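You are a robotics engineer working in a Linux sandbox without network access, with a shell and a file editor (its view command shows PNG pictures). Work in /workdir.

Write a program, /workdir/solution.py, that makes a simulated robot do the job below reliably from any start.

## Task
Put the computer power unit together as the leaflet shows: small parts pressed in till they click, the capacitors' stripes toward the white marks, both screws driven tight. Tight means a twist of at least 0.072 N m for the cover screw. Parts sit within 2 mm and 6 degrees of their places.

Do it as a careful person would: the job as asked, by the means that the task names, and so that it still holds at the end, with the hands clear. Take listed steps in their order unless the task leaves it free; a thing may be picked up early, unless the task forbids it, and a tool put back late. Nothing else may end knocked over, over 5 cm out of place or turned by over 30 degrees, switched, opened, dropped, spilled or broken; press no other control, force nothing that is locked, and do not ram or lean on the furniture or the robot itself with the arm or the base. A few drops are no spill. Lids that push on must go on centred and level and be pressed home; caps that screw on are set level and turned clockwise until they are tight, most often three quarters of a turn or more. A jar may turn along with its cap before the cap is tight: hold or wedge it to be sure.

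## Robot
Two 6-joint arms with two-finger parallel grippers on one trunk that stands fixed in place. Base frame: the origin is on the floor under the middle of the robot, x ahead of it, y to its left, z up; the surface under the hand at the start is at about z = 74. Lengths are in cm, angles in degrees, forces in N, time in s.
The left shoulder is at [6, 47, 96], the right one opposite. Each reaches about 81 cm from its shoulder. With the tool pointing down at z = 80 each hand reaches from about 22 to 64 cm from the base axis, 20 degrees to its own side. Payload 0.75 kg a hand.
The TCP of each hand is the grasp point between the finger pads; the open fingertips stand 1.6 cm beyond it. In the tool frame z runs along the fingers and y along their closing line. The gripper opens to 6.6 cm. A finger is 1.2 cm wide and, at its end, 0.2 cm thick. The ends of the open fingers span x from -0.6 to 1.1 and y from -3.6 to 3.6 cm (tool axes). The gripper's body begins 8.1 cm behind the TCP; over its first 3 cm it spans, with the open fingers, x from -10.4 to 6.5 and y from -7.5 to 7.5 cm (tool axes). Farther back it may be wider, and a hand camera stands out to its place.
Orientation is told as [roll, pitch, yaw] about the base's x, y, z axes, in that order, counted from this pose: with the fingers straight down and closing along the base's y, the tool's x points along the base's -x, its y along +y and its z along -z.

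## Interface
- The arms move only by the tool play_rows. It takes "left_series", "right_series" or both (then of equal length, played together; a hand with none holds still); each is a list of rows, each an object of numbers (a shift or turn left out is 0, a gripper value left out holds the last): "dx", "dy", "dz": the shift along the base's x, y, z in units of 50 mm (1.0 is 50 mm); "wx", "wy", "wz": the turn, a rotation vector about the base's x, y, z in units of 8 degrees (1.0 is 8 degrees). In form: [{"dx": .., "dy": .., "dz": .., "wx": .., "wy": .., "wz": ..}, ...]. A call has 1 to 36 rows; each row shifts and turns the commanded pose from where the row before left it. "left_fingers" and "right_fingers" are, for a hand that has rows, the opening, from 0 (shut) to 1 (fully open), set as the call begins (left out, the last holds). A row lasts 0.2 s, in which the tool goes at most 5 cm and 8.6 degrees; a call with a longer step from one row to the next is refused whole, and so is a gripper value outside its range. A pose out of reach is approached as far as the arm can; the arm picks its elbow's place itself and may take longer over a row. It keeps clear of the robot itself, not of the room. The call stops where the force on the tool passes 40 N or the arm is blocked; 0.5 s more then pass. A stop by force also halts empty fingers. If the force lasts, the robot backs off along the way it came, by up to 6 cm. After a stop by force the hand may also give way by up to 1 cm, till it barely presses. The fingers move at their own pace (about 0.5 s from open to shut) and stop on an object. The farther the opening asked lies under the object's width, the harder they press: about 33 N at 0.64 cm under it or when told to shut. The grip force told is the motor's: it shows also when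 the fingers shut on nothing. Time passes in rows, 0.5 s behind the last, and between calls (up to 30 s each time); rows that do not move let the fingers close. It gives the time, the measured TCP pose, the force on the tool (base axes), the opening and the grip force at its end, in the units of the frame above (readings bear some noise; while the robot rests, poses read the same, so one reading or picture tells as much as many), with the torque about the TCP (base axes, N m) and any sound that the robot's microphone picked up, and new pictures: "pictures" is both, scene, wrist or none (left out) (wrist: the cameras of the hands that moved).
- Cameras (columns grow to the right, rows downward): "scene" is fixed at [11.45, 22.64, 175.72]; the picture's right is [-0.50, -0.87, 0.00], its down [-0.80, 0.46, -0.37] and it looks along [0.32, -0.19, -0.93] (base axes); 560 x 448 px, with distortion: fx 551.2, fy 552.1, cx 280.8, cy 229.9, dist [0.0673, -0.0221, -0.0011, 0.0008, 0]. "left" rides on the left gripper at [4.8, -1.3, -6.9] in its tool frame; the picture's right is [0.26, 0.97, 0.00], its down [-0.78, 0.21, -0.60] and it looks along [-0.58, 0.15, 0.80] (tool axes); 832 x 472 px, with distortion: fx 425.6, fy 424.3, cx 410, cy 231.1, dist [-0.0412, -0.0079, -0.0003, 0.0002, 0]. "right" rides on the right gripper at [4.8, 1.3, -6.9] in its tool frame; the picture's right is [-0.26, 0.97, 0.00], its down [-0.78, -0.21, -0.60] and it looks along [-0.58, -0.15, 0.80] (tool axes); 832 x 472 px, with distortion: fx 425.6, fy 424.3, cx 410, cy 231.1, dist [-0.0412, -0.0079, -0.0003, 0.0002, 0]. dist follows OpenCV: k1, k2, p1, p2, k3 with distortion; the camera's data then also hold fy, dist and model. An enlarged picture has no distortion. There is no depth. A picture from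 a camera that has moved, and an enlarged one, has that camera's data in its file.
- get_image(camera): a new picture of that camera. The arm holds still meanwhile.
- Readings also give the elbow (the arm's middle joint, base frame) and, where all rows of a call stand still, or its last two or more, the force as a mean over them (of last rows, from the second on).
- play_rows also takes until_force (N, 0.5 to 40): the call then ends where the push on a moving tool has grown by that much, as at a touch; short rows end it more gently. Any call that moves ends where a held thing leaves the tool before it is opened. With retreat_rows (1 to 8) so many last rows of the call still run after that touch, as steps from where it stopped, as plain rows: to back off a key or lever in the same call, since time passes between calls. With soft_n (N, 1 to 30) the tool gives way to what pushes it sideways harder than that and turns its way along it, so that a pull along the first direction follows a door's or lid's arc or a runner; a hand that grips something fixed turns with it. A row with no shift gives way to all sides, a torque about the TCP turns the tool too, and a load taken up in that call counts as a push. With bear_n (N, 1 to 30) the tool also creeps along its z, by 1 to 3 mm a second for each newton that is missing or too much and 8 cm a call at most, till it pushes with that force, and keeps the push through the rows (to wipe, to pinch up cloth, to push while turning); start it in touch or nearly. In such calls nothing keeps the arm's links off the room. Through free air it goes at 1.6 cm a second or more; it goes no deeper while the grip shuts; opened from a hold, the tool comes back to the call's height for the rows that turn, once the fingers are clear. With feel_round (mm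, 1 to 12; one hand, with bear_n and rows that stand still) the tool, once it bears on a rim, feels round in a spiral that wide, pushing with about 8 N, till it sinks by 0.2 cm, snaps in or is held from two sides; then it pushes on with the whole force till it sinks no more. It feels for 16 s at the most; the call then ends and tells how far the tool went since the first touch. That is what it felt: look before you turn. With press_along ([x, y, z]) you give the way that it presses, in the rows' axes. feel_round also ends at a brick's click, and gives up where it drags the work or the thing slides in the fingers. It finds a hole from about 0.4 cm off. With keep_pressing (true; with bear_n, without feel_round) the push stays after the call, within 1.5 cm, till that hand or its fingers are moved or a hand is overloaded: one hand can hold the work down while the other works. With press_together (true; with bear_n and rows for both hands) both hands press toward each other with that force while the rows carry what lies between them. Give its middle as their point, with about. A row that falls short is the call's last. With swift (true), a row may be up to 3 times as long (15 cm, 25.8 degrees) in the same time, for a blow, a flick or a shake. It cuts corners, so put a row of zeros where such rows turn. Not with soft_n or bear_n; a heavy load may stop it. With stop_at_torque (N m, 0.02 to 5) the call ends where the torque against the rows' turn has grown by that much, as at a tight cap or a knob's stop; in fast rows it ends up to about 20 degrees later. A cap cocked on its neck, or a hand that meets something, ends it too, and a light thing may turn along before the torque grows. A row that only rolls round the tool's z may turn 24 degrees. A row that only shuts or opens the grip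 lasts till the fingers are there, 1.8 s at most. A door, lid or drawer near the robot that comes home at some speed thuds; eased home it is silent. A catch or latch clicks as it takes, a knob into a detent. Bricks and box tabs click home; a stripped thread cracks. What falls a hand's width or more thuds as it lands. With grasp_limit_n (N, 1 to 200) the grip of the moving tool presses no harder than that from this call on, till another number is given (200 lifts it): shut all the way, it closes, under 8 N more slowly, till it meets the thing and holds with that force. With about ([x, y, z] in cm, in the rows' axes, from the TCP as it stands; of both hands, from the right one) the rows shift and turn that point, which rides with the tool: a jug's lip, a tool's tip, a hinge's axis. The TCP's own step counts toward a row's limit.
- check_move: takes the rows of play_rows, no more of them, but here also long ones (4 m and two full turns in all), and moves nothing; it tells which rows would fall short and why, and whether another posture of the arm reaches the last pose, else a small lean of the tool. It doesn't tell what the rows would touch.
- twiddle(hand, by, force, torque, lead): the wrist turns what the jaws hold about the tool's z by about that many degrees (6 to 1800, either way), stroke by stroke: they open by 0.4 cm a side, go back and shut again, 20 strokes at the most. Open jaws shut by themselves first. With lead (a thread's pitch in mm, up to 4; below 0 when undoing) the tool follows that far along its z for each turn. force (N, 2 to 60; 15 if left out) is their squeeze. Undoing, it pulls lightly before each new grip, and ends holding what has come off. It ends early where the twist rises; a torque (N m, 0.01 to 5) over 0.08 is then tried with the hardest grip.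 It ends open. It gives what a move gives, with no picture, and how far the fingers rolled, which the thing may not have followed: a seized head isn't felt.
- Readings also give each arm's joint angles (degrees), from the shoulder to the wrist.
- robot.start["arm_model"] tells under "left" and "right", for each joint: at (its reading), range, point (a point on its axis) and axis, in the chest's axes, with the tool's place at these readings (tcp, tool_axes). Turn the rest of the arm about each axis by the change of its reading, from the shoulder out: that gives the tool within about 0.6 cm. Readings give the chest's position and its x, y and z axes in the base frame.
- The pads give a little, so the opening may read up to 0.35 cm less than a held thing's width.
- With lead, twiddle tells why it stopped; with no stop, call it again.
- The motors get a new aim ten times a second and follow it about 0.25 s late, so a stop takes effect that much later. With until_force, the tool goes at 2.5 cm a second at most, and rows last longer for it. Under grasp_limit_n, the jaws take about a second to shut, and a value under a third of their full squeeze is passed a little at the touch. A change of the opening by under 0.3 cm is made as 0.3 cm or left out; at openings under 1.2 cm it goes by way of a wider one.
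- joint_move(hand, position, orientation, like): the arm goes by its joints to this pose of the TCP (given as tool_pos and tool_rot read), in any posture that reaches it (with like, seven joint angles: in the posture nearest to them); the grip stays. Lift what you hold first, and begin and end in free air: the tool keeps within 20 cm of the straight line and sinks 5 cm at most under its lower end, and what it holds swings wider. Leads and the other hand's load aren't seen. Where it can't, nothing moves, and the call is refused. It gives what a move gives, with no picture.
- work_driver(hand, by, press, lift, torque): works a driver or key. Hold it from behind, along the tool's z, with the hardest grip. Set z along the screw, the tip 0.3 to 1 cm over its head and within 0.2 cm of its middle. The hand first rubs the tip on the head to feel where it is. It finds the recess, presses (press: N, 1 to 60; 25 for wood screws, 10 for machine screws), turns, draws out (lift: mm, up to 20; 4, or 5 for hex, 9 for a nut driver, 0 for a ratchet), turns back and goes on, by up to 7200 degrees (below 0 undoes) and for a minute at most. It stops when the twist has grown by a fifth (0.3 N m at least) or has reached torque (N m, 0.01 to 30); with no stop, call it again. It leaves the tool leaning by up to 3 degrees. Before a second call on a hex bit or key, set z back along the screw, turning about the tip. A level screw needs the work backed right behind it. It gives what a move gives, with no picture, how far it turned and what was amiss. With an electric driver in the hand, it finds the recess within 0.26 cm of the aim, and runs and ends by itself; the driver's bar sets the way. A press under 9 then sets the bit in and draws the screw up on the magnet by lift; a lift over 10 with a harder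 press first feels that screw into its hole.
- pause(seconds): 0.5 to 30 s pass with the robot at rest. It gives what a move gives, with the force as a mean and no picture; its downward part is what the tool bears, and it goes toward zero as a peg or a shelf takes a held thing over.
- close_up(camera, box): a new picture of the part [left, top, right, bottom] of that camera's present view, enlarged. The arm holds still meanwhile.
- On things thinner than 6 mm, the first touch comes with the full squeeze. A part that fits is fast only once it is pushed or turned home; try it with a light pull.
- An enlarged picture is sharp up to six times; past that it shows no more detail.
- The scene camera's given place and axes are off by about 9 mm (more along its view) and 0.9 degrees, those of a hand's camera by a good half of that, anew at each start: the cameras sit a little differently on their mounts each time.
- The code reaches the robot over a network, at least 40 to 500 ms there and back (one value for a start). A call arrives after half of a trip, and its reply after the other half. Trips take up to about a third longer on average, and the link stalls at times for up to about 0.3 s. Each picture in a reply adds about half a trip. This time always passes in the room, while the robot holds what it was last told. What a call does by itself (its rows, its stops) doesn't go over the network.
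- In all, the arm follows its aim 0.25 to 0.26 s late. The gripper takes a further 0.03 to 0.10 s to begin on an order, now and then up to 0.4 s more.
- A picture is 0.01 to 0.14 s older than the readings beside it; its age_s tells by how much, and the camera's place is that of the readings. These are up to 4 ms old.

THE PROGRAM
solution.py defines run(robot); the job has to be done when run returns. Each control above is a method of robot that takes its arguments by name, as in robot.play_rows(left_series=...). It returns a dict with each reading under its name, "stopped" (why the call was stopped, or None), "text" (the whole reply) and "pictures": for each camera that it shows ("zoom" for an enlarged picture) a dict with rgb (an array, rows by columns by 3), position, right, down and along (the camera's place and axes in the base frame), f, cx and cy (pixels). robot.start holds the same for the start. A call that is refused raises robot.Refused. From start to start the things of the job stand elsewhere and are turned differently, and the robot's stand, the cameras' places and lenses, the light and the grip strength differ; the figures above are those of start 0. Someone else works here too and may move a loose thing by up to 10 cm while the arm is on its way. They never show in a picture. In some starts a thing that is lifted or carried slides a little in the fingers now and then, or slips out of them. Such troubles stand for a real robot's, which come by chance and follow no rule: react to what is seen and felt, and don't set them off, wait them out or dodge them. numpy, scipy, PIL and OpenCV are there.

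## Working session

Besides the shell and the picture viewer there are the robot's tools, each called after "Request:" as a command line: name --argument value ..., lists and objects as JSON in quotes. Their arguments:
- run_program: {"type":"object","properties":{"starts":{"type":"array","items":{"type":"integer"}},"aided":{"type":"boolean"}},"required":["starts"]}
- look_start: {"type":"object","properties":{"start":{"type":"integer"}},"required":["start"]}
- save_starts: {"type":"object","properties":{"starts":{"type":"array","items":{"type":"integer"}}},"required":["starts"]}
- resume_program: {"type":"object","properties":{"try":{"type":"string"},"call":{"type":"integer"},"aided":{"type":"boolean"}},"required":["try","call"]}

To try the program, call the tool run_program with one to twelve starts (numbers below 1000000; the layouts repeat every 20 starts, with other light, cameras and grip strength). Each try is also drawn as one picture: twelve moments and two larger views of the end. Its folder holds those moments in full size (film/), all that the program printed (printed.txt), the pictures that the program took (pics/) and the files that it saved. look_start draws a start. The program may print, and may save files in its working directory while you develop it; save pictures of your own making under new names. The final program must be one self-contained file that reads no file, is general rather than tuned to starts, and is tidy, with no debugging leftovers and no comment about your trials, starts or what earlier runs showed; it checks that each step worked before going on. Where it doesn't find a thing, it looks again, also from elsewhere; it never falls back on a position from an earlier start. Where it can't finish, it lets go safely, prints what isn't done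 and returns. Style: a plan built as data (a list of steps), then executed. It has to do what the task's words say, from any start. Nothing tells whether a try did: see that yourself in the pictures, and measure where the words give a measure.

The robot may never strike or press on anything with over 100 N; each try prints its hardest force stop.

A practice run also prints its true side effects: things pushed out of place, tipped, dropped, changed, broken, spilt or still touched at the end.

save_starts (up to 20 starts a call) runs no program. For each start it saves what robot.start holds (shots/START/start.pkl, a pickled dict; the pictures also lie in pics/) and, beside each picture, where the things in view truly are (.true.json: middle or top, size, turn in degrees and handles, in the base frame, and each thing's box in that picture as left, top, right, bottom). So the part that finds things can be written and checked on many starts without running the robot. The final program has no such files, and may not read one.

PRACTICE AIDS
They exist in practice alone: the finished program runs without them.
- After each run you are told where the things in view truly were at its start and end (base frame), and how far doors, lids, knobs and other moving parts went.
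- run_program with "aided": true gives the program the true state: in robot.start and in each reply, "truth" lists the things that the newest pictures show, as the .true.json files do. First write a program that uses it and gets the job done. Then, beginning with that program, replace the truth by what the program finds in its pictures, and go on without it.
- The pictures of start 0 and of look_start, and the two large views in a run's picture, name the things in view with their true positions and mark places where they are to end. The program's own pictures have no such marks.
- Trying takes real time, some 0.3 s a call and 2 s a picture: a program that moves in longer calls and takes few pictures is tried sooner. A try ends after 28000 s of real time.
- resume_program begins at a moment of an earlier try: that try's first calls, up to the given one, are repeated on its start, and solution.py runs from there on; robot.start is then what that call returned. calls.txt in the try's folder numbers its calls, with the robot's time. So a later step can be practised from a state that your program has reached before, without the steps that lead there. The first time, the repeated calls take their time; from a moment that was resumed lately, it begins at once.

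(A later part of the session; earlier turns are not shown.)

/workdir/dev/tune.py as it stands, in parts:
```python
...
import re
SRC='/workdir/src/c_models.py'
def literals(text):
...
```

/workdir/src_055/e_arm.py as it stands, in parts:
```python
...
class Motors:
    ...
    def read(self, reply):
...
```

```bash
tail -42 /tmp/bash_jobs.1000/806ad9844cad/stdout | grep -v "^ \|^def\|^import" | cut -c1-150
```

```text
14 045_start22:284 fuse was (-11.48 17.00 1.15|8 0 -180) now (-11.48 17.00 1.15|1 0 0) 8s
15 045_start22:364 choke was (-5.83 17.84 1.07|87 65 68) now (-5.83 17.83 1.07|86 65 68) 16s
16 045_start22:468 card was (-11.53 26.90 0.59|9 0 0) now (-11.54 26.90 0.59|9 0 0) 6s
17 045_start22:546 capacitor 1 was (-12.99 10.00 1.16|-88 -40 -62) now (-12.99 10.00 1.16|-73 -78 -94) 12s
18 045_start22:567 capacitor 1 was (-11.55 5.09 0.76|52 -73 114) now (-11.53 5.07 1.09|76 -72 85) 9s
19 045_start22:594 capacitor 1 was (-11.52 5.11 1.13|57 78 -64) now (-11.52 5.11 1.13|57 78 -64) 11s
20 045_start23:231 fuse was (-11.49 17.00 1.16|0 1 -0) now (-11.49 17.00 1.16|1 0 0) 7s
21 045_start23:304 choke was (1.00 39.44 -0.16|1 -82 -9) now (1.00 39.45 -0.18|1 -82 -9) 17s
22 045_start23:334 choke was (1.05 39.03 -0.08|-6 -86 -6) now (1.01 39.05 -0.09|-5 -84 -6) 8s
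23 045_start23:388 choke was (0.34 32.85 1.13|-63 -65 -74) now (0.34 32.85 1.13|-63 -65 -74) 17s
24 045_start23:414 choke was (0.39 32.94 1.08|-60 62 77) now (0.38 32.82 1.05|-65 -64 -69) 9s
25 045_start23:465 card was (-11.51 26.53 0.30|0 -1 0) now (-11.51 26.53 0.30|0 -1 0) 4s
26 045_start23:566 capacitor 1 was (-3.69 22.53 1.07|79 -55 64) now (-3.68 22.54 1.07|86 -37 46) 12s
27 045_start25:195 fuse was (-11.49 16.64 1.46|-1 -3 -178) now (-11.49 16.63 1.37|0 -11 -177) 6s
28 045_start25:271 choke was (-10.86 7.05 0.78|89 35 33) now (-10.86 7.05 0.78|89 35 34) 15s
29 045_start25:420 card was (-11.51 26.45 0.34|0 -1 0) now (-11.51 26.45 0.34|0 -1 1) 5s
30 045_start25:510 capacitor 1 was (-5.44 30.28 1.16|-70 -69 -66) now (-5.44 30.28 1.16|-70 -69 -66) 11s
31 045_start29:199 fuse was (-11.54 17.03 1.16|-0 -25 0) now (-11.55 17.03 1.13|1 -0 -0) 7s
32 045_start29:225 fuse was (-11.56 17.05 1.15|-24 2 -178) now (-11.56 17.05 1.15|1 0 0) 7s
33 045_start29:333 choke was (-3.04 28.69 0.76|51 -99 -93) now (-3.03 28.70 0.73|51 -98 -94) 13s
34 045_start29:479 card was (-11.48 26.51 0.31|0 1 0) now (-11.48 26.51 0.31|0 1 0) 5s
35 045_start29:565 capacitor 1 was (-0.61 23.60 1.08|66 -69 64) now (-0.61 23.59 1.06|64 -71 67) 11s
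36 045_start31:199 fuse was (-11.48 16.94 1.17|1 0 -1) now (-11.48 16.94 1.18|-0 -1 179) 8s
37 045_start31:279 choke was (5.32 33.95 0.63|78 -59 -63) now (5.32 33.95 0.64|78 -59 -63) 19s
38 045_start31:391 card was (-11.51 26.49 0.33|0 0 -0) now (-11.51 26.48 0.32|0 0 -0) 8s
39 045_start31:463 capacitor 1 was (-13.09 31.95 1.14|-123 21 -125) now (-9.12 31.45 1.15|-26 -86 15) 16s
40 045_start34:350 fuse was (-11.52 16.95 1.15|1 15 0) now (-11.52 16.95 1.15|0 -1 -180) 7s
41 045_start34:418 choke was (-0.95 28.57 0.78|85 -47 -47) now (-0.95 28.57 0.76|-52 -95 87) 15s
42 045_start34:564 card was (-11.55 26.52 0.32|-2 0 -180) now (-11.54 26.53 0.32|0 1 0) 4s
43 045_start34:647 capacitor 1 was (-10.50 -1.06 1.10|-95 -57 -108) now (-10.49 -1.06 1.12|-98 -21 -82) 13s
44 046_start57:322 fuse was (-4.19 1.58 2.54|-6 -0 3) now (-4.20 1.63 2.54|0 -9 -177) 18s
45 046_start67:271 choke was (-1.35 32.32 0.67|93 20 16) now (-1.34 32.34 0.70|93 20 17) 17s
46 049_start69:441 capacitor 1 was (-0.90 17.88 2.88|-76 -110 -53) now (-0.78 17.58 2.42|-81 -105 -49) 13s
47 049_start69:478 capacitor 1 was (-1.87 17.79 1.03|-14 87 -1) now (-1.87 17.78 1.02|-14 87 -1) 19s
48 049_start71:503 card was (-2.36 -0.33 1.38|-0 0 -0) now (-2.36 -0.33 1.38|-0 0 -0) 8s
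49 049_start72:620 fuse was (-8.39 10.76 0.92|-33 20 -60) now (-8.35 10.59 0.80|14 31 129) 8s
50 049_start74:644 capacitor 2 was (-2.22 22.31 1.01|77 -45 5) now (-4.05 18.75 1.06|-95 -20 -60) 16s
51 054_start103:411 capacitor 1 was (-1.74 26.44 1.18|-87 -47 -57) now (-1.10 30.35 0.92|44 -85 83) 17s
52 056_start112:406 capacitor 1 was (-4.06 32.63 1.32|-95 -56 -93) now (-4.02 32.60 1.17|-97 -27 -74) 17s
53 056_start113:374 capacitor 1 was (-4.28 8.88 1.12|-73 -71 -81) now (-4.27 8.88 1.11|-75 -67 -78) 16s
```

View /workdir/v/a.png

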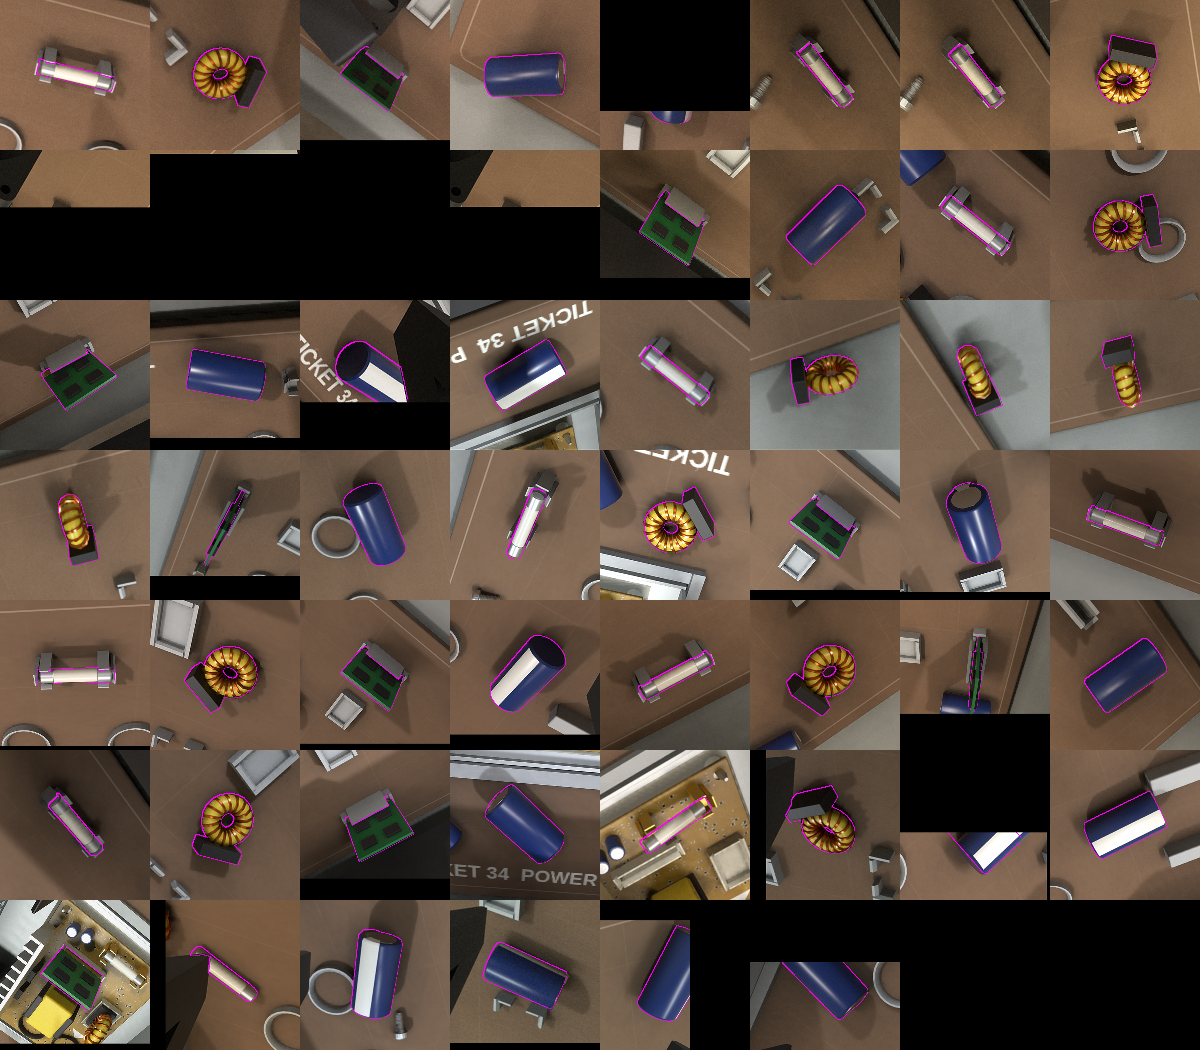

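```bash
cd /workdir && cat build.py; cat src/b_mesh.py src/c_models.py
```

```text
import sys,glob
# build.py [extra files]: src/*.py (or those named after --only) + extras -> solution.py
args=sys.argv[1:]
parts=sorted(glob.glob('src/*.py'))
if args and args[0].startswith('--upto='):
    u=args.pop(0)[7:]; parts=[p for p in parts if p[4]<=u]
open('solution.py','w').write('\n\n'.join(open(p).read().rstrip('\n')+'\n' for p in parts+args))
# ---------------------------------------------------------------- shapes
# A solid is (vertices, triangles, paint). A paint is a colour and whether it
# looks alike in every light, which bare metal does not.

PAINTS = {
    'brown': (100, 79, 66, True), 'grey': (160, 160, 160, True), 'black': (30, 30, 31, True),
    'slate': (62, 62, 66, True), 'ochre': (160, 115, 45, True), 'yellow': (205, 170, 30, True),
    'ivory': (205, 200, 182, True), 'white': (215, 215, 215, True), 'blue': (34, 46, 88, True),
    'green': (40, 95, 50, True), 'orange': (215, 105, 45, True), 'red': (170, 35, 30, True),
    'copper': (145, 114, 42, True), 'line': (135, 115, 98, True), 'table': (140, 140, 138, False),
    'steel': (150, 150, 150, False), 'brass': (170, 125, 40, False), 'hole': (60, 55, 50, False),
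    'silver': (150, 145, 140, False), 'zinc': (112, 108, 104, False), 'label': (125, 122, 115, False),
    'slit': (30, 30, 31, True),
}


def hull(points, paint):
    points = np.asarray(points, float)
    shell = ConvexHull(points)
    faces = shell.simplices.copy()
    a, b, c = (points[faces[:, k]] for k in range(3))
    inward = np.einsum('ij,ij->i', np.cross(b - a, c - a), shell.equations[:, :3]) < 0
    faces[inward] = faces[inward, ::-1]
    return [(points, faces, paint)]


def corners(xs, ys, zs):
    return np.array([(x, y, z) for x in xs for y in ys for z in zs], float)


CUBE_FACES = hull(corners((0, 1), (0, 1), (0, 1)), None)[0][1]


def box(xs, ys, zs, paint):
    return [(corners(xs, ys, zs), CUBE_FACES, paint)]


def rounded_box(xs, ys, zs, radius, paint):
    spans = np.array([xs, ys, zs], float)
    core = corners(*(spans + [radius, -radius]))
    fan = np.array([X, Y, Z, unit(X + Y), unit(X + Z), unit(Y + Z), unit(X + Y + Z)])
    return hull(np.vstack([c + radius * fan * s for c, s in zip(core, corners(*[(-1, 1)] * 3))]), paint)


def lathe(profile, paint, at=(0, 0, 0), sides=24):
    """A turned shape; its (radius, z) profile runs outward along the bottom, then up."""
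    angles = np.arange(sides) * 2 * np.pi / sides
    points = np.array([(r * np.cos(a), r * np.sin(a), z) for r, z in profile for a in angles])
    faces = []
    for level in range(len(profile) - 1):
        for k in range(sides):
            a, b = level * sides + k, level * sides + (k + 1) % sides
            if profile[level][0] > 0:
                faces.append((a, b, b + sides))
            if profile[level + 1][0] > 0:
                faces.append((a, b + sides, a + sides))
    return [(points + at, np.array(faces), paint)]


def post(x, y, radius, zs, paint, sides=24):
    return lathe([(0, zs[0]), (radius, zs[0]), (radius, zs[1]), (0, zs[1])], paint, (x, y, 0), sides)


def patch(points, paint):
    """A flat convex mark, seen from the side on which its points run anticlockwise."""
    return [(np.asarray(points, float), np.array([(0, k, k + 1) for k in range(1, len(points) - 1)]), paint)]


def sheet_at(xs, ys, z, paint):
    return patch(corners(xs, ys, [z])[[0, 2, 3, 1]], paint)


def dot(x, y, z, radius, paint):
    angles = np.arange(20) * np.pi / 10
    return patch(np.c_[x + radius * np.cos(angles), y + radius * np.sin(angles), np.full(20, z)], paint)


def placed(solids, position=(0, 0, 0), rotation=(0, 0, 0)):
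    where = pose(position, turn(rotation))
    return [(carry(where, points), faces, paint) for points, faces, paint in solids]


def twice(solids):
    """The solids, and a copy turned half round the z axis."""
    return solids + placed(solids, rotation=180 * Z)


class Mesh:
    """Solids joined into arrays, with the two faces that meet at each edge."""

    def __init__(self, solids):
        starts = np.cumsum([0] + [len(s[0]) for s in solids])
        self.points = np.vstack([s[0] for s in solids])
        self.faces = np.vstack([s[1] + start for s, start in zip(solids, starts)])
        self.paint = np.concatenate([[list(PAINTS).index(s[2])] * len(s[1]) for s in solids])
        a, b, c = (self.points[self.faces[:, k]] for k in range(3))
        normals = np.cross(b - a, c - a)
        self.normals = normals / np.maximum(np.linalg.norm(normals, axis=1, keepdims=True), 1e-12)
        pairs = np.sort(np.vstack([self.faces[:, [0, 1]], self.faces[:, [1, 2]], self.faces[:, [2, 0]]]), axis=1)
        owners = np.tile(np.arange(len(self.faces)), 3)
        edges, first, counts = np.unique(pairs, axis=0, return_index=True, return_counts=True)
        last = len(pairs) - 1 - np.unique(pairs[::-1], axis=0, return_index=True)[1]
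        sides = np.c_[owners[first], owners[last]]
        flatness = np.einsum('ij,ij->i', self.normals[sides[:, 0]], self.normals[sides[:, 1]])
        keep = (counts == 1) | (flatness < 0.9999)
        self.edges, self.sides = edges[keep], sides[keep]
        self.sharp = ((counts == 1) | (flatness < 0.66))[keep]
        self.middle = (self.points.min(0) + self.points.max(0)) / 2
        self.radius = float(np.linalg.norm(self.points - self.middle, axis=1).max())
# ---------------------------------------------------------------- the kit
# The world's origin is the middle of the work board's top, with x away from the
# robot. Each part is drawn as it stands in the finished unit.


BOARD_HOLES = [(-5.61, 4.05), (-5.61, -4.05), (1.83, 4.05), (5.61, -4.05)]
BOARD_SEAT = (0, 0.64, 1.08)
RINGS = [(4.35, 2.67), (4.35, -0.84)]
CHOKE_SOCKET = (-0.57, 2.96)
CARD_SLOT = (-3.38, -0.93)
FUSE_CLIPS = (-5.29, 1.37)
SCREW_HOLE = (-4.83, 6.47)
SPARE_RINGS = [(-5.99, 13.96), (-5.99, 19.97)]
SPARE_SOCKET = (-6.0, 26.5)
SCREW_STANDS = [(-9.01, -13.51), (-9.01, -18.51)]
DRIVER_STAND = (-9.03, -31.04)
FAN_SLOT = (-2.2, -5.99)


def flared_ring(at, foot, top, height, paint):
    """A ring; foot and top give its inner and outer radius."""
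    return lathe([(foot[1], 0), (top[1], height), (top[0], height), (foot[0], 0)], paint, (*at, 0))


def tray(at, levels, paint):
    """An oblong socket; levels give half sizes and height, up the outside and down the inside."""
    points = np.array([(sx * a, sy * b, z) for a, b, z in levels for sx, sy in ((1, -1), (1, 1), (-1, 1), (-1, -1))])
    faces = [(len(points) - 4, len(points) - 3, len(points) - 2), (len(points) - 4, len(points) - 2, len(points) - 1)]
    for a in range(len(points) - 4):
        b = a // 4 * 4 + (a + 1) % 4
        faces += [(a, b, b + 4), (a, b + 4, a + 4)]
    return [(points + (*at, 0), np.array(faces), paint)]


def leaf(half_width, levels, paint):
    """A bent strip; levels give its inner x, outer x and height."""
    return [solid for low, high in zip(levels, levels[1:]) for solid in
            hull([(x, y, level[2]) for level in (low, high) for x in level[:2] for y in (-half_width, half_width)], paint)]


def mirrored(solids):
    return [(points * (1, -1, 1), faces[:, ::-1], paint) for points, faces, paint in solids]


def bench_solids():
    solids = box((-15, 15), (-38, 38), (-1.15, 0), 'brown')
    solids += twice(sheet_at((14.16, 14.25), (-36, 36), 0.01, 'line'))
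    solids += twice(sheet_at((-13, 13), (37.15, 37.25), 0.01, 'line'))
    fence = box((7.37, 8.07), (-7.57, 7.57), (0, 0.54), 'grey')
    fence += box((-8.08, 8.08), (7.62, 8.32), (0, 0.47), 'grey')
    solids += placed(twice(fence), (1, 0, 0))
    solids += placed(twice(box((-4, 4), (2.24, 3.21), (0, 1.12), 'grey')), (6, 16.97, 0))
    for at in SPARE_RINGS:
        solids += flared_ring(at, (1.16, 1.35), (1.3, 1.43), 0.4, 'grey')
    solids += tray(SPARE_SOCKET, [(1.46, 1.07, 0), (1.47, 1.08, 0.68), (1.47, 1.08, 0.68), (1.22, 0.78, 0.22)], 'grey')
    bracket = box((4.07, 4.38), (0.52, 1.63), (0, 0.78), 'grey') + box((3.26, 4.38), (1.33, 1.63), (0, 0.78), 'grey')
    solids += placed(twice(bracket + mirrored(bracket)), (6.03, 27.99, 0))
    for at in SCREW_STANDS:
        solids += flared_ring(at, (0.22, 0.51), (0.22, 0.66), 0.64, 'grey')
    solids += flared_ring(DRIVER_STAND, (0.59, 1.29), (0.76, 1.3), 7.54, 'grey')
    clip = twice(leaf(0.25, [(0.39, 0.52, 0), (0.39, 0.52, 1.11), (0.45, 0.55, 1.36)], 'steel'))
    stop = leaf(0.31, [(1.72, 1.82, 0), (1.72, 1.82, 1.24), (1.75, 1.85, 1.37)], 'steel')
    solids += placed(twice(placed(clip, (0, 1.3, 0)) + placed(stop, rotation=90 * Z)), (-11.49, 17, 0))
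    wall = leaf(1.42, [(0.36, 0.59, 0), (0.36, 0.59, 1.88)], 'grey')
    stop = leaf(0.43, [(1.74, 1.97, 0), (1.74, 1.97, 0.75)], 'grey')
    floor = box((-0.4, 0.4), (-1.75, 1.75), (0, 0.28), 'label')
    return solids + placed(twice(wall + placed(stop, rotation=90 * Z)) + floor, (-11.51, 26.51, 0))


def case_solids():
    solids = box((-7.21, 7.21), (-7.3, 7.3), (0, 0.19), 'steel')
    outline = [(6.94, 0), (6.94, 7.72), (6.61, 8.31)]
    solids += twice(hull([(s * x, y, z) for x, z in outline for s in (-1, 1) for y in (7.29, 7.51)], 'steel'))
    solids += sheet_at((-6.52, 6.52), (-4.26, 5.53), 0.27, 'ivory')
    for x, y in BOARD_HOLES:
        peg = [(0.46, 0.32), (0.46, 0.92), (0.2, 0.92), (0.2, 1.52), (0.08, 1.87), (0, 1.87)]
        solids += lathe(peg, 'white', (x, y + BOARD_SEAT[1], 0), 12)
    tab = placed(box((-0.9, 0.9), (-0.91, 0.82), (-0.200, 0), 'steel') + dot(0, 0, 0.01, 0.27, 'hole'), (0, 0, 8.29))
    solids += twice(placed(tab, (*SCREW_HOLE, 0)))
    guide = placed(leaf(1.38, [(4.11, 4.32, 0.14), (4.11, 4.32, 4.43), (4.2, 4.38, 4.92)], 'black'), (0, -0.01, 0))
    lip = leaf(0.53, [(1.44, 1.62, 0.23), (1.44, 1.62, 4.57), (1.5, 1.64, 4.97)], 'black')
    guide += placed(lip, (3.83, 0, 0), 90 * Z)
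    solids += placed(guide + [(p * (-1, 1, 1), f[:, ::-1], c) for p, f, c in guide], (*FAN_SLOT, 0))
    solids += rounded_box((3.04, 6.2), (-7.75, -5.6), (2.04, 4.4), 0.19, 'black')
    return solids + box((3.84, 5.38), (-7.8, -7.53), (5.37, 6.38), 'red')


def board_solids():
    solids = box((-6.15, 6.15), (-4.6, 4.6), (-0.26, 0), 'ochre')
    for x, y in BOARD_HOLES:
        solids += dot(x, y, 0.01, 0.24, 'hole')
    for x, y in RINGS:
        solids += patch([(x - 1.33, y, 0.01), (x - 2.18, y + 0.75, 0.01), (x - 2.18, y - 0.75, 0.01)], 'white')
        solids += flared_ring((x, y), (1.19, 1.32), (1.24, 1.36), 0.47, 'black')
    solids += tray(CHOKE_SOCKET, [(1.38, 0.91, 0), (1.41, 1.01, 0.63), (1.41, 0.9, 0.63), (1.18, 0.76, 0.06)], 'ivory')
    solids += tray(CARD_SLOT, [(0.39, 1.77, 0), (0.42, 1.92, 0.71), (0.42, 1.92, 0.71), (0.13, 1.72, 0.05)], 'ivory')
    clip = twice(leaf(0.25, [(0.38, 0.51, 0), (0.38, 0.51, 1.12), (0.44, 0.53, 1.32)], 'brass'))
    stop = leaf(0.3, [(1.71, 1.81, 0), (1.71, 1.81, 1.0), (1.74, 1.83, 1.24)], 'brass')
    solids += placed(twice(placed(clip, (0, 1.3, 0)) + placed(stop, rotation=90 * Z)), (*FUSE_CLIPS, 0))
    solids += rounded_box((-1.55, 1.37), (-1.75, 0.47), (0.53, 3.93), 0.150, 'yellow')
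    solids += rounded_box((-1.22, 0.98), (-2.12, 0.83), (0.24, 3.86), 0.100, 'slate')
    solids += box((-1.36, 1.16), (-2.13, 0.76), (0, 0.42), 'black')
    solids += box((-4.57, 4.66), (-3.83, -3.55), (0, 4.22), 'steel')
    for x in np.linspace(-4.48, 4.58, 12):
        solids += box((x - 0.090, x + 0.090), (-4.54, -3.86), (0, 4.2), 'steel')
    for x in (-1.21, 1.22):
        solids += box((x - 0.48, x + 0.48), (-3.51, -3.18), (0.31, 2.01), 'black')
    for x, y in ((-5.29, -1.84), (-4.99, -2.84)):
        solids += post(x, y, 0.35, (0, 0.82), 'blue', 16) + dot(x, y, 1.12, 0.38, 'silver')
    return solids


def fuse_solids():
    end = post(0, 0, 0.32, (0.98, 1.71), 'steel', 16)
    solids = post(0, 0, 0.31, (-0.98, 0.98), 'ivory', 16) + end + placed(end, rotation=180 * X)
    return placed(solids, rotation=90 * X)


def choke_solids():
    angles = np.linspace(-np.pi, np.pi, 11)
    ring = lathe([(0.88 + 0.48 * np.cos(a), 0.53 * np.sin(a)) for a in angles], 'copper', sides=20)
    return box((-1.1, 1.1), (-0.71, 0.71), (0, 0.6), 'black') + placed(ring, (0, 0, 1.95), 90 * X)


def card_solids():
    solids = box((-0.09, 0.09), (-1.8, 1.8), (0.61, 4.63), 'green') + box((-0.09, 0.09), (-1.76, 1.76), (0, 0.61), 'brass')
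    for y in (-0.8, 0.8):
        for z in (1.88, 3.7):
            solids += box((-0.26, 0.26), (y - 0.49, y + 0.49), (z - 0.39, z + 0.39), 'black')
    return solids


def capacitor_solids():
    profile = [(0, 0), (0.99, 0), (1.08, 0.1), (1.08, 3.89), (1.03, 3.99), (0, 3.99)]
    arc = [turn(angle * Z) @ -X for angle in np.linspace(-23.5, 23.5, 5)]
    stripe = [radius * way + z * Z for way in arc for radius, z in ((1.110, 0.3), (1.110, 4.030), (0.76, 0.3), (0.76, 4.030))]
    return lathe(profile, 'blue', sides=32) + dot(0, 0, 4.01, 0.79, 'silver') + hull(stripe, 'grey')


def fan_solids():
    outline = [(sx * (3.61 + 0.38 * np.cos(a)), y, 4.02 + sz * (3.61 + 0.38 * np.sin(a)))
               for sx in (-1, 1) for sz in (-1, 1) for a in np.linspace(0, np.pi / 2, 5) for y in (-1.26, 1.26)]
    return hull(outline, 'black') + placed(dot(0, 0, 1.31, 1.26, 'orange'), (0, 0, 4.09), -90 * X)


def cover_solids():
    solids = placed(box((-7.19, 7.19), (-7.81, 7.81), (-0.150, 0), 'slate') + twice(dot(*SCREW_HOLE, 0.01, 0.3, 'hole')), (0, 0, 7.76))
    side = box((7.09, 7.21), (-7.5, 7.5), (0, 7.700), 'slate')
    side += patch([(7.250, -5.03, 1.45), (7.250, 5.03, 1.45), (7.250, 5.03, 6.48), (7.250, -5.03, 6.48)], 'label')
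    for y in np.linspace(-3.26, 3.26, 12):
        solids += sheet_at((-1.46, 1.46), (y - 0.130, y + 0.130), 9.26, 'slit')
    return solids + twice(side) + rounded_box((-2.08, 2.08), (-4.16, 4.16), (7.600, 9.250), 0.150, 'slate')


def screw_solids():
    return lathe([(0, -0.06), (0.08, -0.06), (0.24, 0.08), (0.24, 1.18), (0.44, 1.18), (0.44, 1.46), (0.34, 1.56), (0, 1.56)],
                 'zinc')


def driver_solids():
    solids = lathe([(0, 0), (0.12, 0), (0.28, 0.42), (0.28, 1.57)], 'black', sides=16)
    solids += lathe([(0.28, 1.56), (0.28, 10.400)], 'steel', sides=16)
    solids += lathe([(0, 10.31), (0.9, 10.31), (1.3, 10.85), (1.2, 12.76)], 'orange')
    solids += lathe([(1.25, 12.76), (1.38, 13.27), (1.62, 15.14), (1.62, 18.84)], 'black')
    return solids + lathe([(1.64, 18.84), (1.65, 19.2), (1.56, 19.92), (0.93, 20.4), (0, 20.55)], 'orange')


def finger_solids():
    """The finger on the tool's +y side, with its tip on the plane y = 0."""
    tip = [(-0.2, 0, 1.600), (0.800, 0, 1.600), (-0.2, 0.16, 1.600), (0.800, 0.16, 1.600)]
    root = [(-2.01, 0.5, -3.600), (2.01, 0.49, -3.600)]
    root += [(-1.900, 2.300, -3.600), (1.82, 2.48, -3.600)]
    return hull(tip + root, 'black')


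def knuckle_solids():
    root = corners((-2.000, 2.000), (0.500, 2.400), [-3.600])
    return hull(np.vstack([root, corners((-2.800, 2.800), (0.550, 3.200), (-7, -4.500))]), 'black')
```

```bash
cd /workdir && cat src/h_search.py
```

```text
# ---------------------------------------------------------------- finding loose parts


def lying(kind, rotation):
    """The pose in which a part rests on the bench, turned like this, with its middle over the origin."""
    points, middle = MESHES[kind].points @ rotation.T, rotation @ MESHES[kind].middle
    return pose((-middle[0], -middle[1], -points[:, 2].min()), rotation)


UPRIGHT = np.eye(3)
END_FOR_END = pose((0, 0, 4.0), turn(180 * X))
LETTERING = (-13.0, 0.8, 8.5)
# The paint that gives each loose part away, and the ways in which it can rest.
LOOSE = {
    'cover': ('slate', [lying('cover', UPRIGHT)]),
    'fan': ('black', [lying('fan', UPRIGHT)]),
    'capacitor': ('blue', [lying('capacitor', turn(-90 * Y)), lying('capacitor', UPRIGHT)]),
    'choke': ('copper', [lying('choke', turn(94 * X)), lying('choke', UPRIGHT)]),
    'screw': ('zinc', [lying('screw', turn(80 * X))]),
    'board': ('ochre', [lying('board', UPRIGHT)]),
    'fuse': ('ivory', [lying('fuse', UPRIGHT)]),
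    'card': ('green', [lying('card', turn(-90 * Y))]),
}
TONE_WIDTHS = {'brown': (0.4, 0.1, 0.04), 'copper': (0.45, 0.35, 0.16), 'blue': (0.45, 0.25, 0.09),
               'orange': (0.6, 0.3, 0.12), 'ochre': (0.6, 0.35, 0.15), 'black': (0.5, 0.11, 0.04), 'slate': (0.55, 0.11, 0.04)}
Sighting = namedtuple('Sighting', 'match area support edges belief')


def is_big(kind):
    return MESHES[kind].radius > 4


def past_edge(points):
    """How far outside the work board some points lie."""
    return (np.abs(points[..., :2]) - (15, 38)).max(-1)


def on_floor(points):
    """The spots under some points, on the work board or on the table beside it."""
    return points * (1, 1, 0) + np.multiply.outer(past_edge(points) > 0.3, TABLE_LEVEL * Z)


def has_paint(indices, *paints):
    return np.isin(indices, [list(PAINTS).index(paint) for paint in paints])


def widened(mask, size):
    return cv2.dilate(mask.astype(np.uint8), np.ones((size, size), np.uint8)) > 0


def morphed(image, *steps):
    """An image after some morphological operations, each with a disc of its own size."""
    for operation, size in steps:
        image = cv2.morphologyEx(image, operation, cv2.getStructuringElement(cv2.MORPH_ELLIPSE, (1 + 2 * int(size / 2),) * 2))
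    return image


class Evidence:
    """How much better than the bare bench or table each paint explains the pixels of a view."""

    def __init__(self, drawing, poses):
        self.drawing, self.view, self.poses, self.maps = drawing, drawing.view, poses, {}
        ground = self.view.on_level(poses, np.indices(drawing.paint.shape)[::-1].transpose(1, 2, 0), 0.0)
        beyond = past_edge(ground)
        bench, brown = has_paint(drawing.paint, 'brown', 'line'), tones(PAINTS['brown'][:3])
        table = has_paint(drawing.paint, 'table') & (beyond < 18) & (ground[..., 0] > -15)
        self.bare = ~widened(~(bench | table), 5) & ~widened(drawing.hidden, 15)
        reddish = np.abs(self.view.tones[..., 1] - 0.43) < 0.24
        self.tones = self.view.tones + brown - self.usual(self.view.tones, bench & reddish, brown + 0.2 * X)
        grey = self.usual(self.tones, table & (beyond < 5) & (self.tones[..., 0] > brown[0]), tones((175, 175, 170)))
        self.ground = np.where(bench, self.likelihood('brown'), self.likeness(grey, (0.25, 0.1, 0.04)))
        printed = (np.abs(ground[..., 0] - LETTERING[0]) < LETTERING[1]) & (np.abs(ground[..., 1]) < LETTERING[2])
        self.weights = np.float32(self.bare * np.where(printed, 0.4, 1.0))

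    def among_things(self):
        """Let the things that are known count as ground too, where they look as drawn but for shading and shadows.

        Zinc has much the tone of the unit's sheet metal, so there it is told by being rough where the drawing is smooth.
        """
        drawing, free = self.drawing, self.bare
        self.bare, drawn = ~widened(drawing.hidden, 15), tones(drawing.image())
        for paint in np.unique(drawing.paint):
            drawn[drawing.paint == paint] += self.usual(self.tones - drawn, drawing.paint == paint, 0.0)
        per_cm = self.view.f / np.percentile(drawing.depth[self.bare], 20)
        smooth = morphed(tones(drawing.image())[..., 0], (cv2.MORPH_GRADIENT, 0.3 * per_cm)) < 0.05
        rough = morphed(cv2.GaussianBlur(self.tones[..., 0], (0, 0), 0.02 * per_cm), (cv2.MORPH_GRADIENT, 0.12 * per_cm))
        rough = morphed(rough * smooth, (cv2.MORPH_CLOSE, 0.4 * per_cm), (cv2.MORPH_OPEN, 0.3 * per_cm))
        shading = np.uint8(np.clip(128 + 100 * (self.tones - drawn), 0, 255))
        drawn += (cv2.medianBlur(shading, 1 + 2 * min(int(1.2 * per_cm), 100)) - np.float32(128)) / 100
        drawn[..., 0] = np.clip(self.tones[..., 0], drawn[..., 0] - 0.25, drawn[..., 0])
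        plain = morphed(self.likeness(drawn, (0.1, 0.06, 0.04)), (cv2.MORPH_OPEN, 0.12 * per_cm), (cv2.MORPH_CLOSE, 0.25 * per_cm))
        self.ground = np.where(free, self.ground, plain + 1.5 * (plain > -1))
        self.weights, self.maps = np.where(free, self.weights, np.float32(0.8 * self.bare)), {}
        self.maps['zinc'] = np.where(free, self.of('zinc'), np.clip(rough / 0.12 - 1, -0.3 - 0.7 * smooth, 1) * self.weights).astype(np.float32)
        return self

    def usual(self, image, region, default):
        values = image[region & self.bare][::7]
        return np.median(values, 0) if len(values) > 70 else default

    def likeness(self, tone, widths):
        misses = (self.tones - tone) / np.float32(widths)
        return np.log(np.exp(-0.5 * np.einsum('ijk,ijk->ij', misses, misses)) + 0.03)

    def likelihood(self, paint):
        return self.likeness(tones(PAINTS[paint][:3]), TONE_WIDTHS.get(paint, (0.7, 0.13, 0.05)))

    def of(self, paint):
        """From -1, where a pixel is surely bare, to 1, where it surely has this paint."""
        if paint not in self.maps:
            self.maps[paint] = np.float32(np.clip((self.likelihood(paint) - self.ground) / 2.5, -1, 1) * self.weights)
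        return self.maps[paint]

    def hot_spots(self, kind, rest, count, margin):
        """Places on the bench or in a margin round it where a part's main paint shows, in patches rather than in thin lines."""
        mesh = MESHES[kind]
        height = carry(rest, mesh.middle)[2] * (1.2 if is_big(kind) else 1.0)
        xs, ys = np.arange(-16, 15 + margin, 0.1), np.arange(-38 - margin, 38 + margin, 0.1)
        ground = on_floor(corners(xs, ys, [0]).reshape(len(xs), -1, 3)) + height * Z
        pixels = self.view.project(self.poses, ground)
        seen = np.maximum(look_up(self.of(LOOSE[kind][0]), pixels), -0.2) * self.view.holds(pixels)
        heat = cv2.GaussianBlur(0.3 * seen + 0.7 * morphed(seen, (cv2.MORPH_OPEN, 5)), (0, 0), 3.4 * mesh.radius)
        spots = []
        for _ in range(count):
            _, peak, _, (column, row) = cv2.minMaxLoc(heat)
            if peak > 0.08:
                spots.append(on_floor(ground[row, column]))
            cv2.circle(heat, (column, row), int(12 * mesh.radius), -1, -1)
        return spots

    def cover(self, kind, places):
        """For each of a stack of poses: how much of a part's outline has its paints, in square cm."""
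        mesh = MESHES[kind]
        points, face, area = surface_points(mesh, 260)
        local = inverse(self.view.camera(self.poses)) @ places
        turned = np.swapaxes(local[:, :3, :3], 1, 2)
        points = points @ turned + local[:, None, :3, 3]
        facing = -np.einsum('ijk,ijk->ij', mesh.normals[face] @ turned, points) / np.linalg.norm(points, axis=2)
        pixels = self.view.pixels(points)
        facing *= self.view.holds(pixels) & (points[..., 2] < look_up(np.float32(self.drawing.depth), pixels) + 0.3)
        total = np.zeros(len(places))
        for paint in np.unique(mesh.paint[face]):
            mine = mesh.paint[face] == paint
            seen = look_up(self.of(list(PAINTS)[paint]), pixels[:, mine])
            total += area * (seen * np.maximum(facing[:, mine], 0)).sum(1)
        return total

    def best_place(self, kind, rest, spot, yaws):
        """The pose near a spot in which a part best fills what shows there."""
        reach, yaws = 0.6 * MESHES[kind].radius, np.asarray(yaws, float)
        for sweep in (12.0, 4.0, 0.0):
            shifts = spot + corners(*[np.linspace(-reach, reach, 7)] * 2, [0])
            places = np.repeat([pose(rotation=turn(yaw * Z)) @ rest for yaw in yaws], len(shifts), 0)
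            places[:, :3, 3] += np.tile(shifts, (len(yaws), 1))
            scores = self.cover(kind, places)
            best = int(np.argmax(scores))
            spot, reach = shifts[best % len(shifts)], reach / 3
            yaws = yaws[best // len(shifts)] + np.linspace(-sweep, sweep, 7)
        return places[best]


def best_landing(evidences, kind, places, terrain):
    """The pose in which a part best fills what shows in some views, of many that are strewn about these on the terrain."""
    mesh, random = MESHES[kind], np.random.default_rng(0)
    points, spread = surface_points(mesh, 80)[0], np.array([2.5, 2.5, 0.5, 25, 25, 25])
    for shrink in ((1, 1, 1, 0.6, 0.6, 0.6), (0.2, 0.2, 0.5, 0.6, 0.6, 0.6), 0.12, 0.06):
        before = np.repeat(places, 2400 // len(places), 0)
        steps, strewn = random.normal(size=(len(before), 6)) * spread * shrink, before.copy()
        strewn[:, :3, :3] = Rotation.from_rotvec(steps[:, 3:], degrees=True).as_matrix() @ before[:, :3, :3]
        strewn[:, :3, 3] += steps[:, :3] + (before - strewn)[:, :3, :3] @ mesh.middle
        outlines = points @ np.swapaxes(strewn[:, :3, :3], 1, 2) + strewn[:, None, :3, 3]
        room = (outlines[..., 2] - terrain.heights[terrain.cells(outlines)]).min(1)
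        strewn[:, 2, 3] += np.clip(room, -0.5, 0) - room
        places = strewn[np.argsort(-sum(evidence.cover(kind, strewn) for evidence in evidences))[:30]]
    return places[0]


def agreement(fit, evidence, name):
    """How well a part's paints show inside its outline and stop there (up to 1), and its area in square cm."""
    def mean(values, region):
        return values[region].sum() / max(evidence.weights[region].sum(), 1)

    drawing = next(drawing for drawing in fit.drawings if drawing.view is evidence.view)
    mine = drawing.owner == [body.frame for body in drawing.bodies].index(name)
    if not mine.any():
        return 0.0, 0.0
    shown = sum(evidence.of(list(PAINTS)[paint]) * (drawing.paint == paint) for paint in np.unique(drawing.paint[mine]))
    inside, outside = (cv2.distanceTransform(np.uint8(mask), cv2.DIST_L2, 3) * drawing.depth[mine].mean() / drawing.view.f
                       for mask in (mine, ~mine))
    spill = mean(evidence.of(LOOSE[kind_of(name)][0]), (outside > 0.15) & (outside < 0.6))
    area = np.square(drawing.depth[mine & evidence.bare] / drawing.view.f).sum()
    return mean(shown, inside > 0.07) - max(spill + 0.45, 0), float(area)


def resting_doubt(kind):
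    return (1, 1, 0.04, 0.3, 0.3, 8) if is_big(kind) else (0.3, 0.3, 0.06, 4, 4, 10)


def evidence_in(scene, view, without=()):
    poses = scene.poses()
    return Evidence(Drawing(view, scene.bodies(without), poses), poses)


def sighting_near(evidence, others, name, place, doubt, searching):
    """Fit a part to the picture, beginning at a pose that may be off by some doubt."""
    belief = Belief(name, 'world', place, spread_of(*doubt))
    fit = Fit([evidence.view], others + [Body(MESHES[kind_of(name)], name)], {**evidence.poses, name: place}, [belief])
    if searching:
        fit.search(name, belief.spread, (8, 4), 600).refine(8)
    fit.refine(5, 3)
    return Sighting(*agreement(fit, evidence, name), *fit.support(name), fit.belief(name))


def sighting_on_bench(scene, evidence, name, rest, spot):
    """The best way in which a part may rest on the bench near a spot."""
    kind, others = kind_of(name), [body._replace(blind=body.frame != 'world') for body in scene.bodies([name])]
    places = [evidence.best_place(kind, rest, spot, yaws) for yaws in np.arange(0, 180 if kind == 'cover' else 360, 15).reshape(2, -1)]
    return max((sighting_near(evidence, others, name, place, resting_doubt(kind), is_big(kind)) for place in places), key=merit)


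def merit(sighting):
    return sighting.match * sighting.area * sighting.support


def plausible(sighting, kind, strict):
    """Whether a sighting is worth a closer look or, if strict, can be believed. Print on the bench is much like a screw."""
    area, match, support, edges = (0.45, 0.75 if kind == 'screw' else 0.58, 0.66, 24) if strict else (0.2, 0.4, 0.5, 6)
    return (sighting.area > area * MESHES[kind].radius**2 * (0.5 if is_big(kind) else 1.0) and sighting.match > match
            and sighting.support > support and sighting.edges > edges)


def spot_part(scene, arm, view, name):
    """Look for a missing part in a view, and confirm it enlarged; tells whether it was found."""
    kind, evidence = kind_of(name), evidence_in(scene, view)
    rests, margin = LOOSE[kind][1], 7.0 if name in scene.dropped else 1.5
    hunches = [sighting_on_bench(scene, evidence, name, rest, spot) for rest in rests
               for spot in evidence.hot_spots(kind, rest, 2 if is_big(kind) else 4, margin)]
    tried = []
    for hunch in sorted(hunches, key=merit, reverse=True):
        spot = on_floor(carry(hunch.belief.mean, MESHES[kind].middle))
        if not plausible(hunch, kind, False) or past_edge(spot) > margin + 0.5 or any(norm(spot - other) < 1.5 for other in tried):
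            continue
        tried.append(spot)
        close = evidence_in(scene, scene.view(arm, scene.outline_of(name, 2.0, hunch.belief.mean)))
        best = max((sighting_on_bench(scene, close, name, rest, spot) for rest in rests), key=merit)
        if plausible(best, kind, True):
            scene.beliefs[name] = best.belief._replace(spread=best.belief.spread + spread_of(0.15, 0.15, 0.02, 0.5, 0.5, 1))
            return True
    return False


def rolled_level(place):
    """The pose of a part that is round about its y axis, rolled so that its x axis lies level."""
    across = unit(np.cross(place[:3, 1], Z))
    return pose(place[:3, 3], np.c_[across, place[:3, 1], np.cross(across, place[:3, 1])])


def spot_fallen(scene, views, terrain, name):
    """Look in views from different sides for a part that has fallen, maybe onto other things; tells whether it was found."""
    kind, others, found = kind_of(name), scene.bodies(), []
    last = scene.last_seen[name]
    spot = carry(last, MESHES[kind].middle) * (1, 1, 0)
    falls = last[2, 3] - np.arange(0.5, min(last[2, 3], 6.0), 1.0) if is_big(kind) else []
    below = [shifted(last, -fall * Z) for fall in (0, *falls)]
    evidences = [evidence_in(scene, view).among_things() for view in views]
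    starts = [(place, (0.6, 0.6, 0.4, 4, 4, 6)) for place in (scene.taken_from[name], *below)]
    for rest, yaws in itertools.product(LOOSE[kind][1] * (not is_big(kind)), np.arange(0, 360, 15).reshape(4, -1)):
        places = np.array([pose(spot, turn(yaw * Z)) @ rest for yaw in yaws])
        starts.append((best_landing(evidences, kind, places, terrain), (0.3, 0.3, 0.4, 12, 12, 12)))
    for evidence, (place, doubt) in itertools.product(evidences, starts):
        hunch = sighting_near(evidence, others, name, place, doubt, True)
        if hunch.match > 0.1 and hunch.support > 0.5:
            belief = hunch.belief._replace(spread=spread_of(*doubt))
            fit = Fit(views, others + [Body(MESHES[kind], name)], {**evidence.poses, name: belief.mean}, [belief])
            share, count = fit.search(name, hunch.belief.spread, (6,), 600).refine(8, 5, 3).support(name)
            found.append((share * count / (count + 5), fit.belief(name)))
    share, belief = max(found, key=lambda entry: entry[0], default=(0, None))
    if share > 0.55:
        place = rolled_level(belief.mean) if kind == 'fuse' else belief.mean
        scene.beliefs[name] = Belief(name, 'world', place, belief.spread + spread_of(0.08, 0.08, 0.08, 1, 1, 1))
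    return share > 0.55


def facing_shown(scene, view, name):
    """The pose of a fan or capacitor, turned round where its marks say so; None if no marked face is in sight."""
    place = scene.pose_of(name)
    eye = carry(inverse(place), view.camera(scene.poses())[:3, 3]) - MESHES[kind_of(name)].middle
    circle = np.array([turn(angle * Z) @ -X for angle in range(0, 360, 4)])

    def shades(points):
        pixels = view.project(scene.poses(), carry(place, points))
        return look_up(view.tones, pixels) if view.holds(pixels, 3).all() else None

    if kind_of(name) == 'fan':
        hub = shades(0.8 * circle @ turn(90 * X) + (0, math.copysign(1.3, eye[1]), 4.05))
        if hub is None or abs(unit(eye)[1]) < 0.35:
            return None
        return place if (np.median(hub[:, 1]) > 0.6) == (eye[1] > 0) else place @ pose(rotation=turn(180 * Z))
    if eye[2] < 0:
        place, eye = place @ END_FOR_END, eye * (1, -1, -1)
    rim, disc = shades(0.92 * circle + 4 * Z), shades(0.45 * circle + 4 * Z)
    if rim is None or unit(eye - 2 * Z)[2] < 0.35:
        return None
    pale = sum(np.roll(rim[:, 0] + 0.5 * rim[:, 1], k) for k in range(-5, 6)) / 11
    if pale.max() - np.median(pale) + np.median(disc[:, 1]) - np.median(rim[:, 1]) < 0.65:
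        return place @ END_FOR_END
    return place @ pose(rotation=turn(4 * np.argmax(pale) * Z))
```

```bash
cd /workdir && cp src/c_models.py dev/c_models_frozen.py && python3 - <<'E'
import re
s=open('/workdir/src/c_models.py').read()
s=re.sub(r'(?<![\d.])(\d+\.\d\d\d)(?!\d)',lambda m:repr(float(m.group(1))),s)
s=s.replace("""    root = [(-2.01, 0.5, -3.6), (2.01, 0.49, -3.6)]
    root += [(-1.9, 2.3, -3.6), (1.82, 2.48, -3.6)]
""","""    root = [(-2.01, 0.5, -3.6), (2.01, 0.49, -3.6), (-1.9, 2.3, -3.6), (1.82, 2.48, -3.6)]
""").replace("unit.\n\n\nBOARD_HOLES","unit.\n\nBOARD_HOLES")
open('/workdir/src/c_models.py','w').write(s)
E
awk 'length>130{print FILENAME":"FNR": "length}' src/*.py | wc -l; awk 'length>120' src/*.py | wc -l; awk 'length>130{print FILENAME":"FNR":"$0}' src/*.py; python3 -c "import pyflakes" ; python3 -c "import black"
```

```text
12
67
src/a_geom.py:117:        reach = np.where((reach > 8.0) & (reach < UPPER_ARM + FOREARM + 0.3), np.minimum(reach, UPPER_ARM + FOREARM - 0.01), np.nan)
src/c_models.py:146:    solids = placed(box((-7.19, 7.19), (-7.81, 7.81), (-0.15, 0), 'slate') + twice(dot(*SCREW_HOLE, 0.01, 0.3, 'hole')), (0, 0, 7.76))
src/g_scene.py:128:        return Fit(views, self.bodies(), self.poses(), [*(hand.belief() for hand in (arm, *self.helpers)), *self.beliefs.values()])
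src/g_scene.py:135:            self.beliefs[name] = new._replace(spread=new.spread + LEAST_DOUBT * (np.diag(new.spread) < 0.98 * np.diag(old.spread)))
src/g_scene.py:169:        return carry(self.pose_of(name) if place is None else place, corners(*zip(points.min(0) - margin, points.max(0) + margin)))
src/h_search.py:91:        plain = morphed(self.likeness(drawn, (0.1, 0.06, 0.04)), (cv2.MORPH_OPEN, 0.12 * per_cm), (cv2.MORPH_CLOSE, 0.25 * per_cm))
src/h_search.py:94:        self.maps['zinc'] = np.where(free, self.of('zinc'), np.clip(rough / 0.12 - 1, -0.3 - 0.7 * smooth, 1) * self.weights).astype(np.float32)
src/h_search.py:217:    places = [evidence.best_place(kind, rest, spot, yaws) for yaws in np.arange(0, 180 if kind == 'cover' else 360, 15).reshape(2, -1)]
src/h_search.py:241:        if not plausible(hunch, kind, False) or past_edge(spot) > margin + 0.5 or any(norm(spot - other) < 1.5 for other in tried):
src/j_moving.py:189:    choices = [(cost + penalty, tool, unit((tool @ arm.mount)[:3, 3] - target)) for distance, penalty in ((28, 0), (38, 0), (48, 6))
src/j_moving.py:262:        arm = go_and_see(scene, scene.arms.values(), spot, 13 + 1.5 * reach, [side] if side is Z else [side + 0.7 * way for way in (X, -X, Y, -Y)])
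src/m_plan.py:30:     Fitting('case', spun((*FAN_SLOT, 0.25), 1), rim=4.8, inside=3.5, gates=[(0, 0.45, 8.7)], drop=1.6, force=20, top=(0, 0, 8.02),Traceback (most recent call last):
  File "<string>", line 1, in <module>
    import pyflakes
ModuleNotFoundError: No module named 'pyflakes'
Traceback (most recent call last):
  File "<string>", line 1, in <module>
    import black
ModuleNotFoundError: No module named 'black'
```

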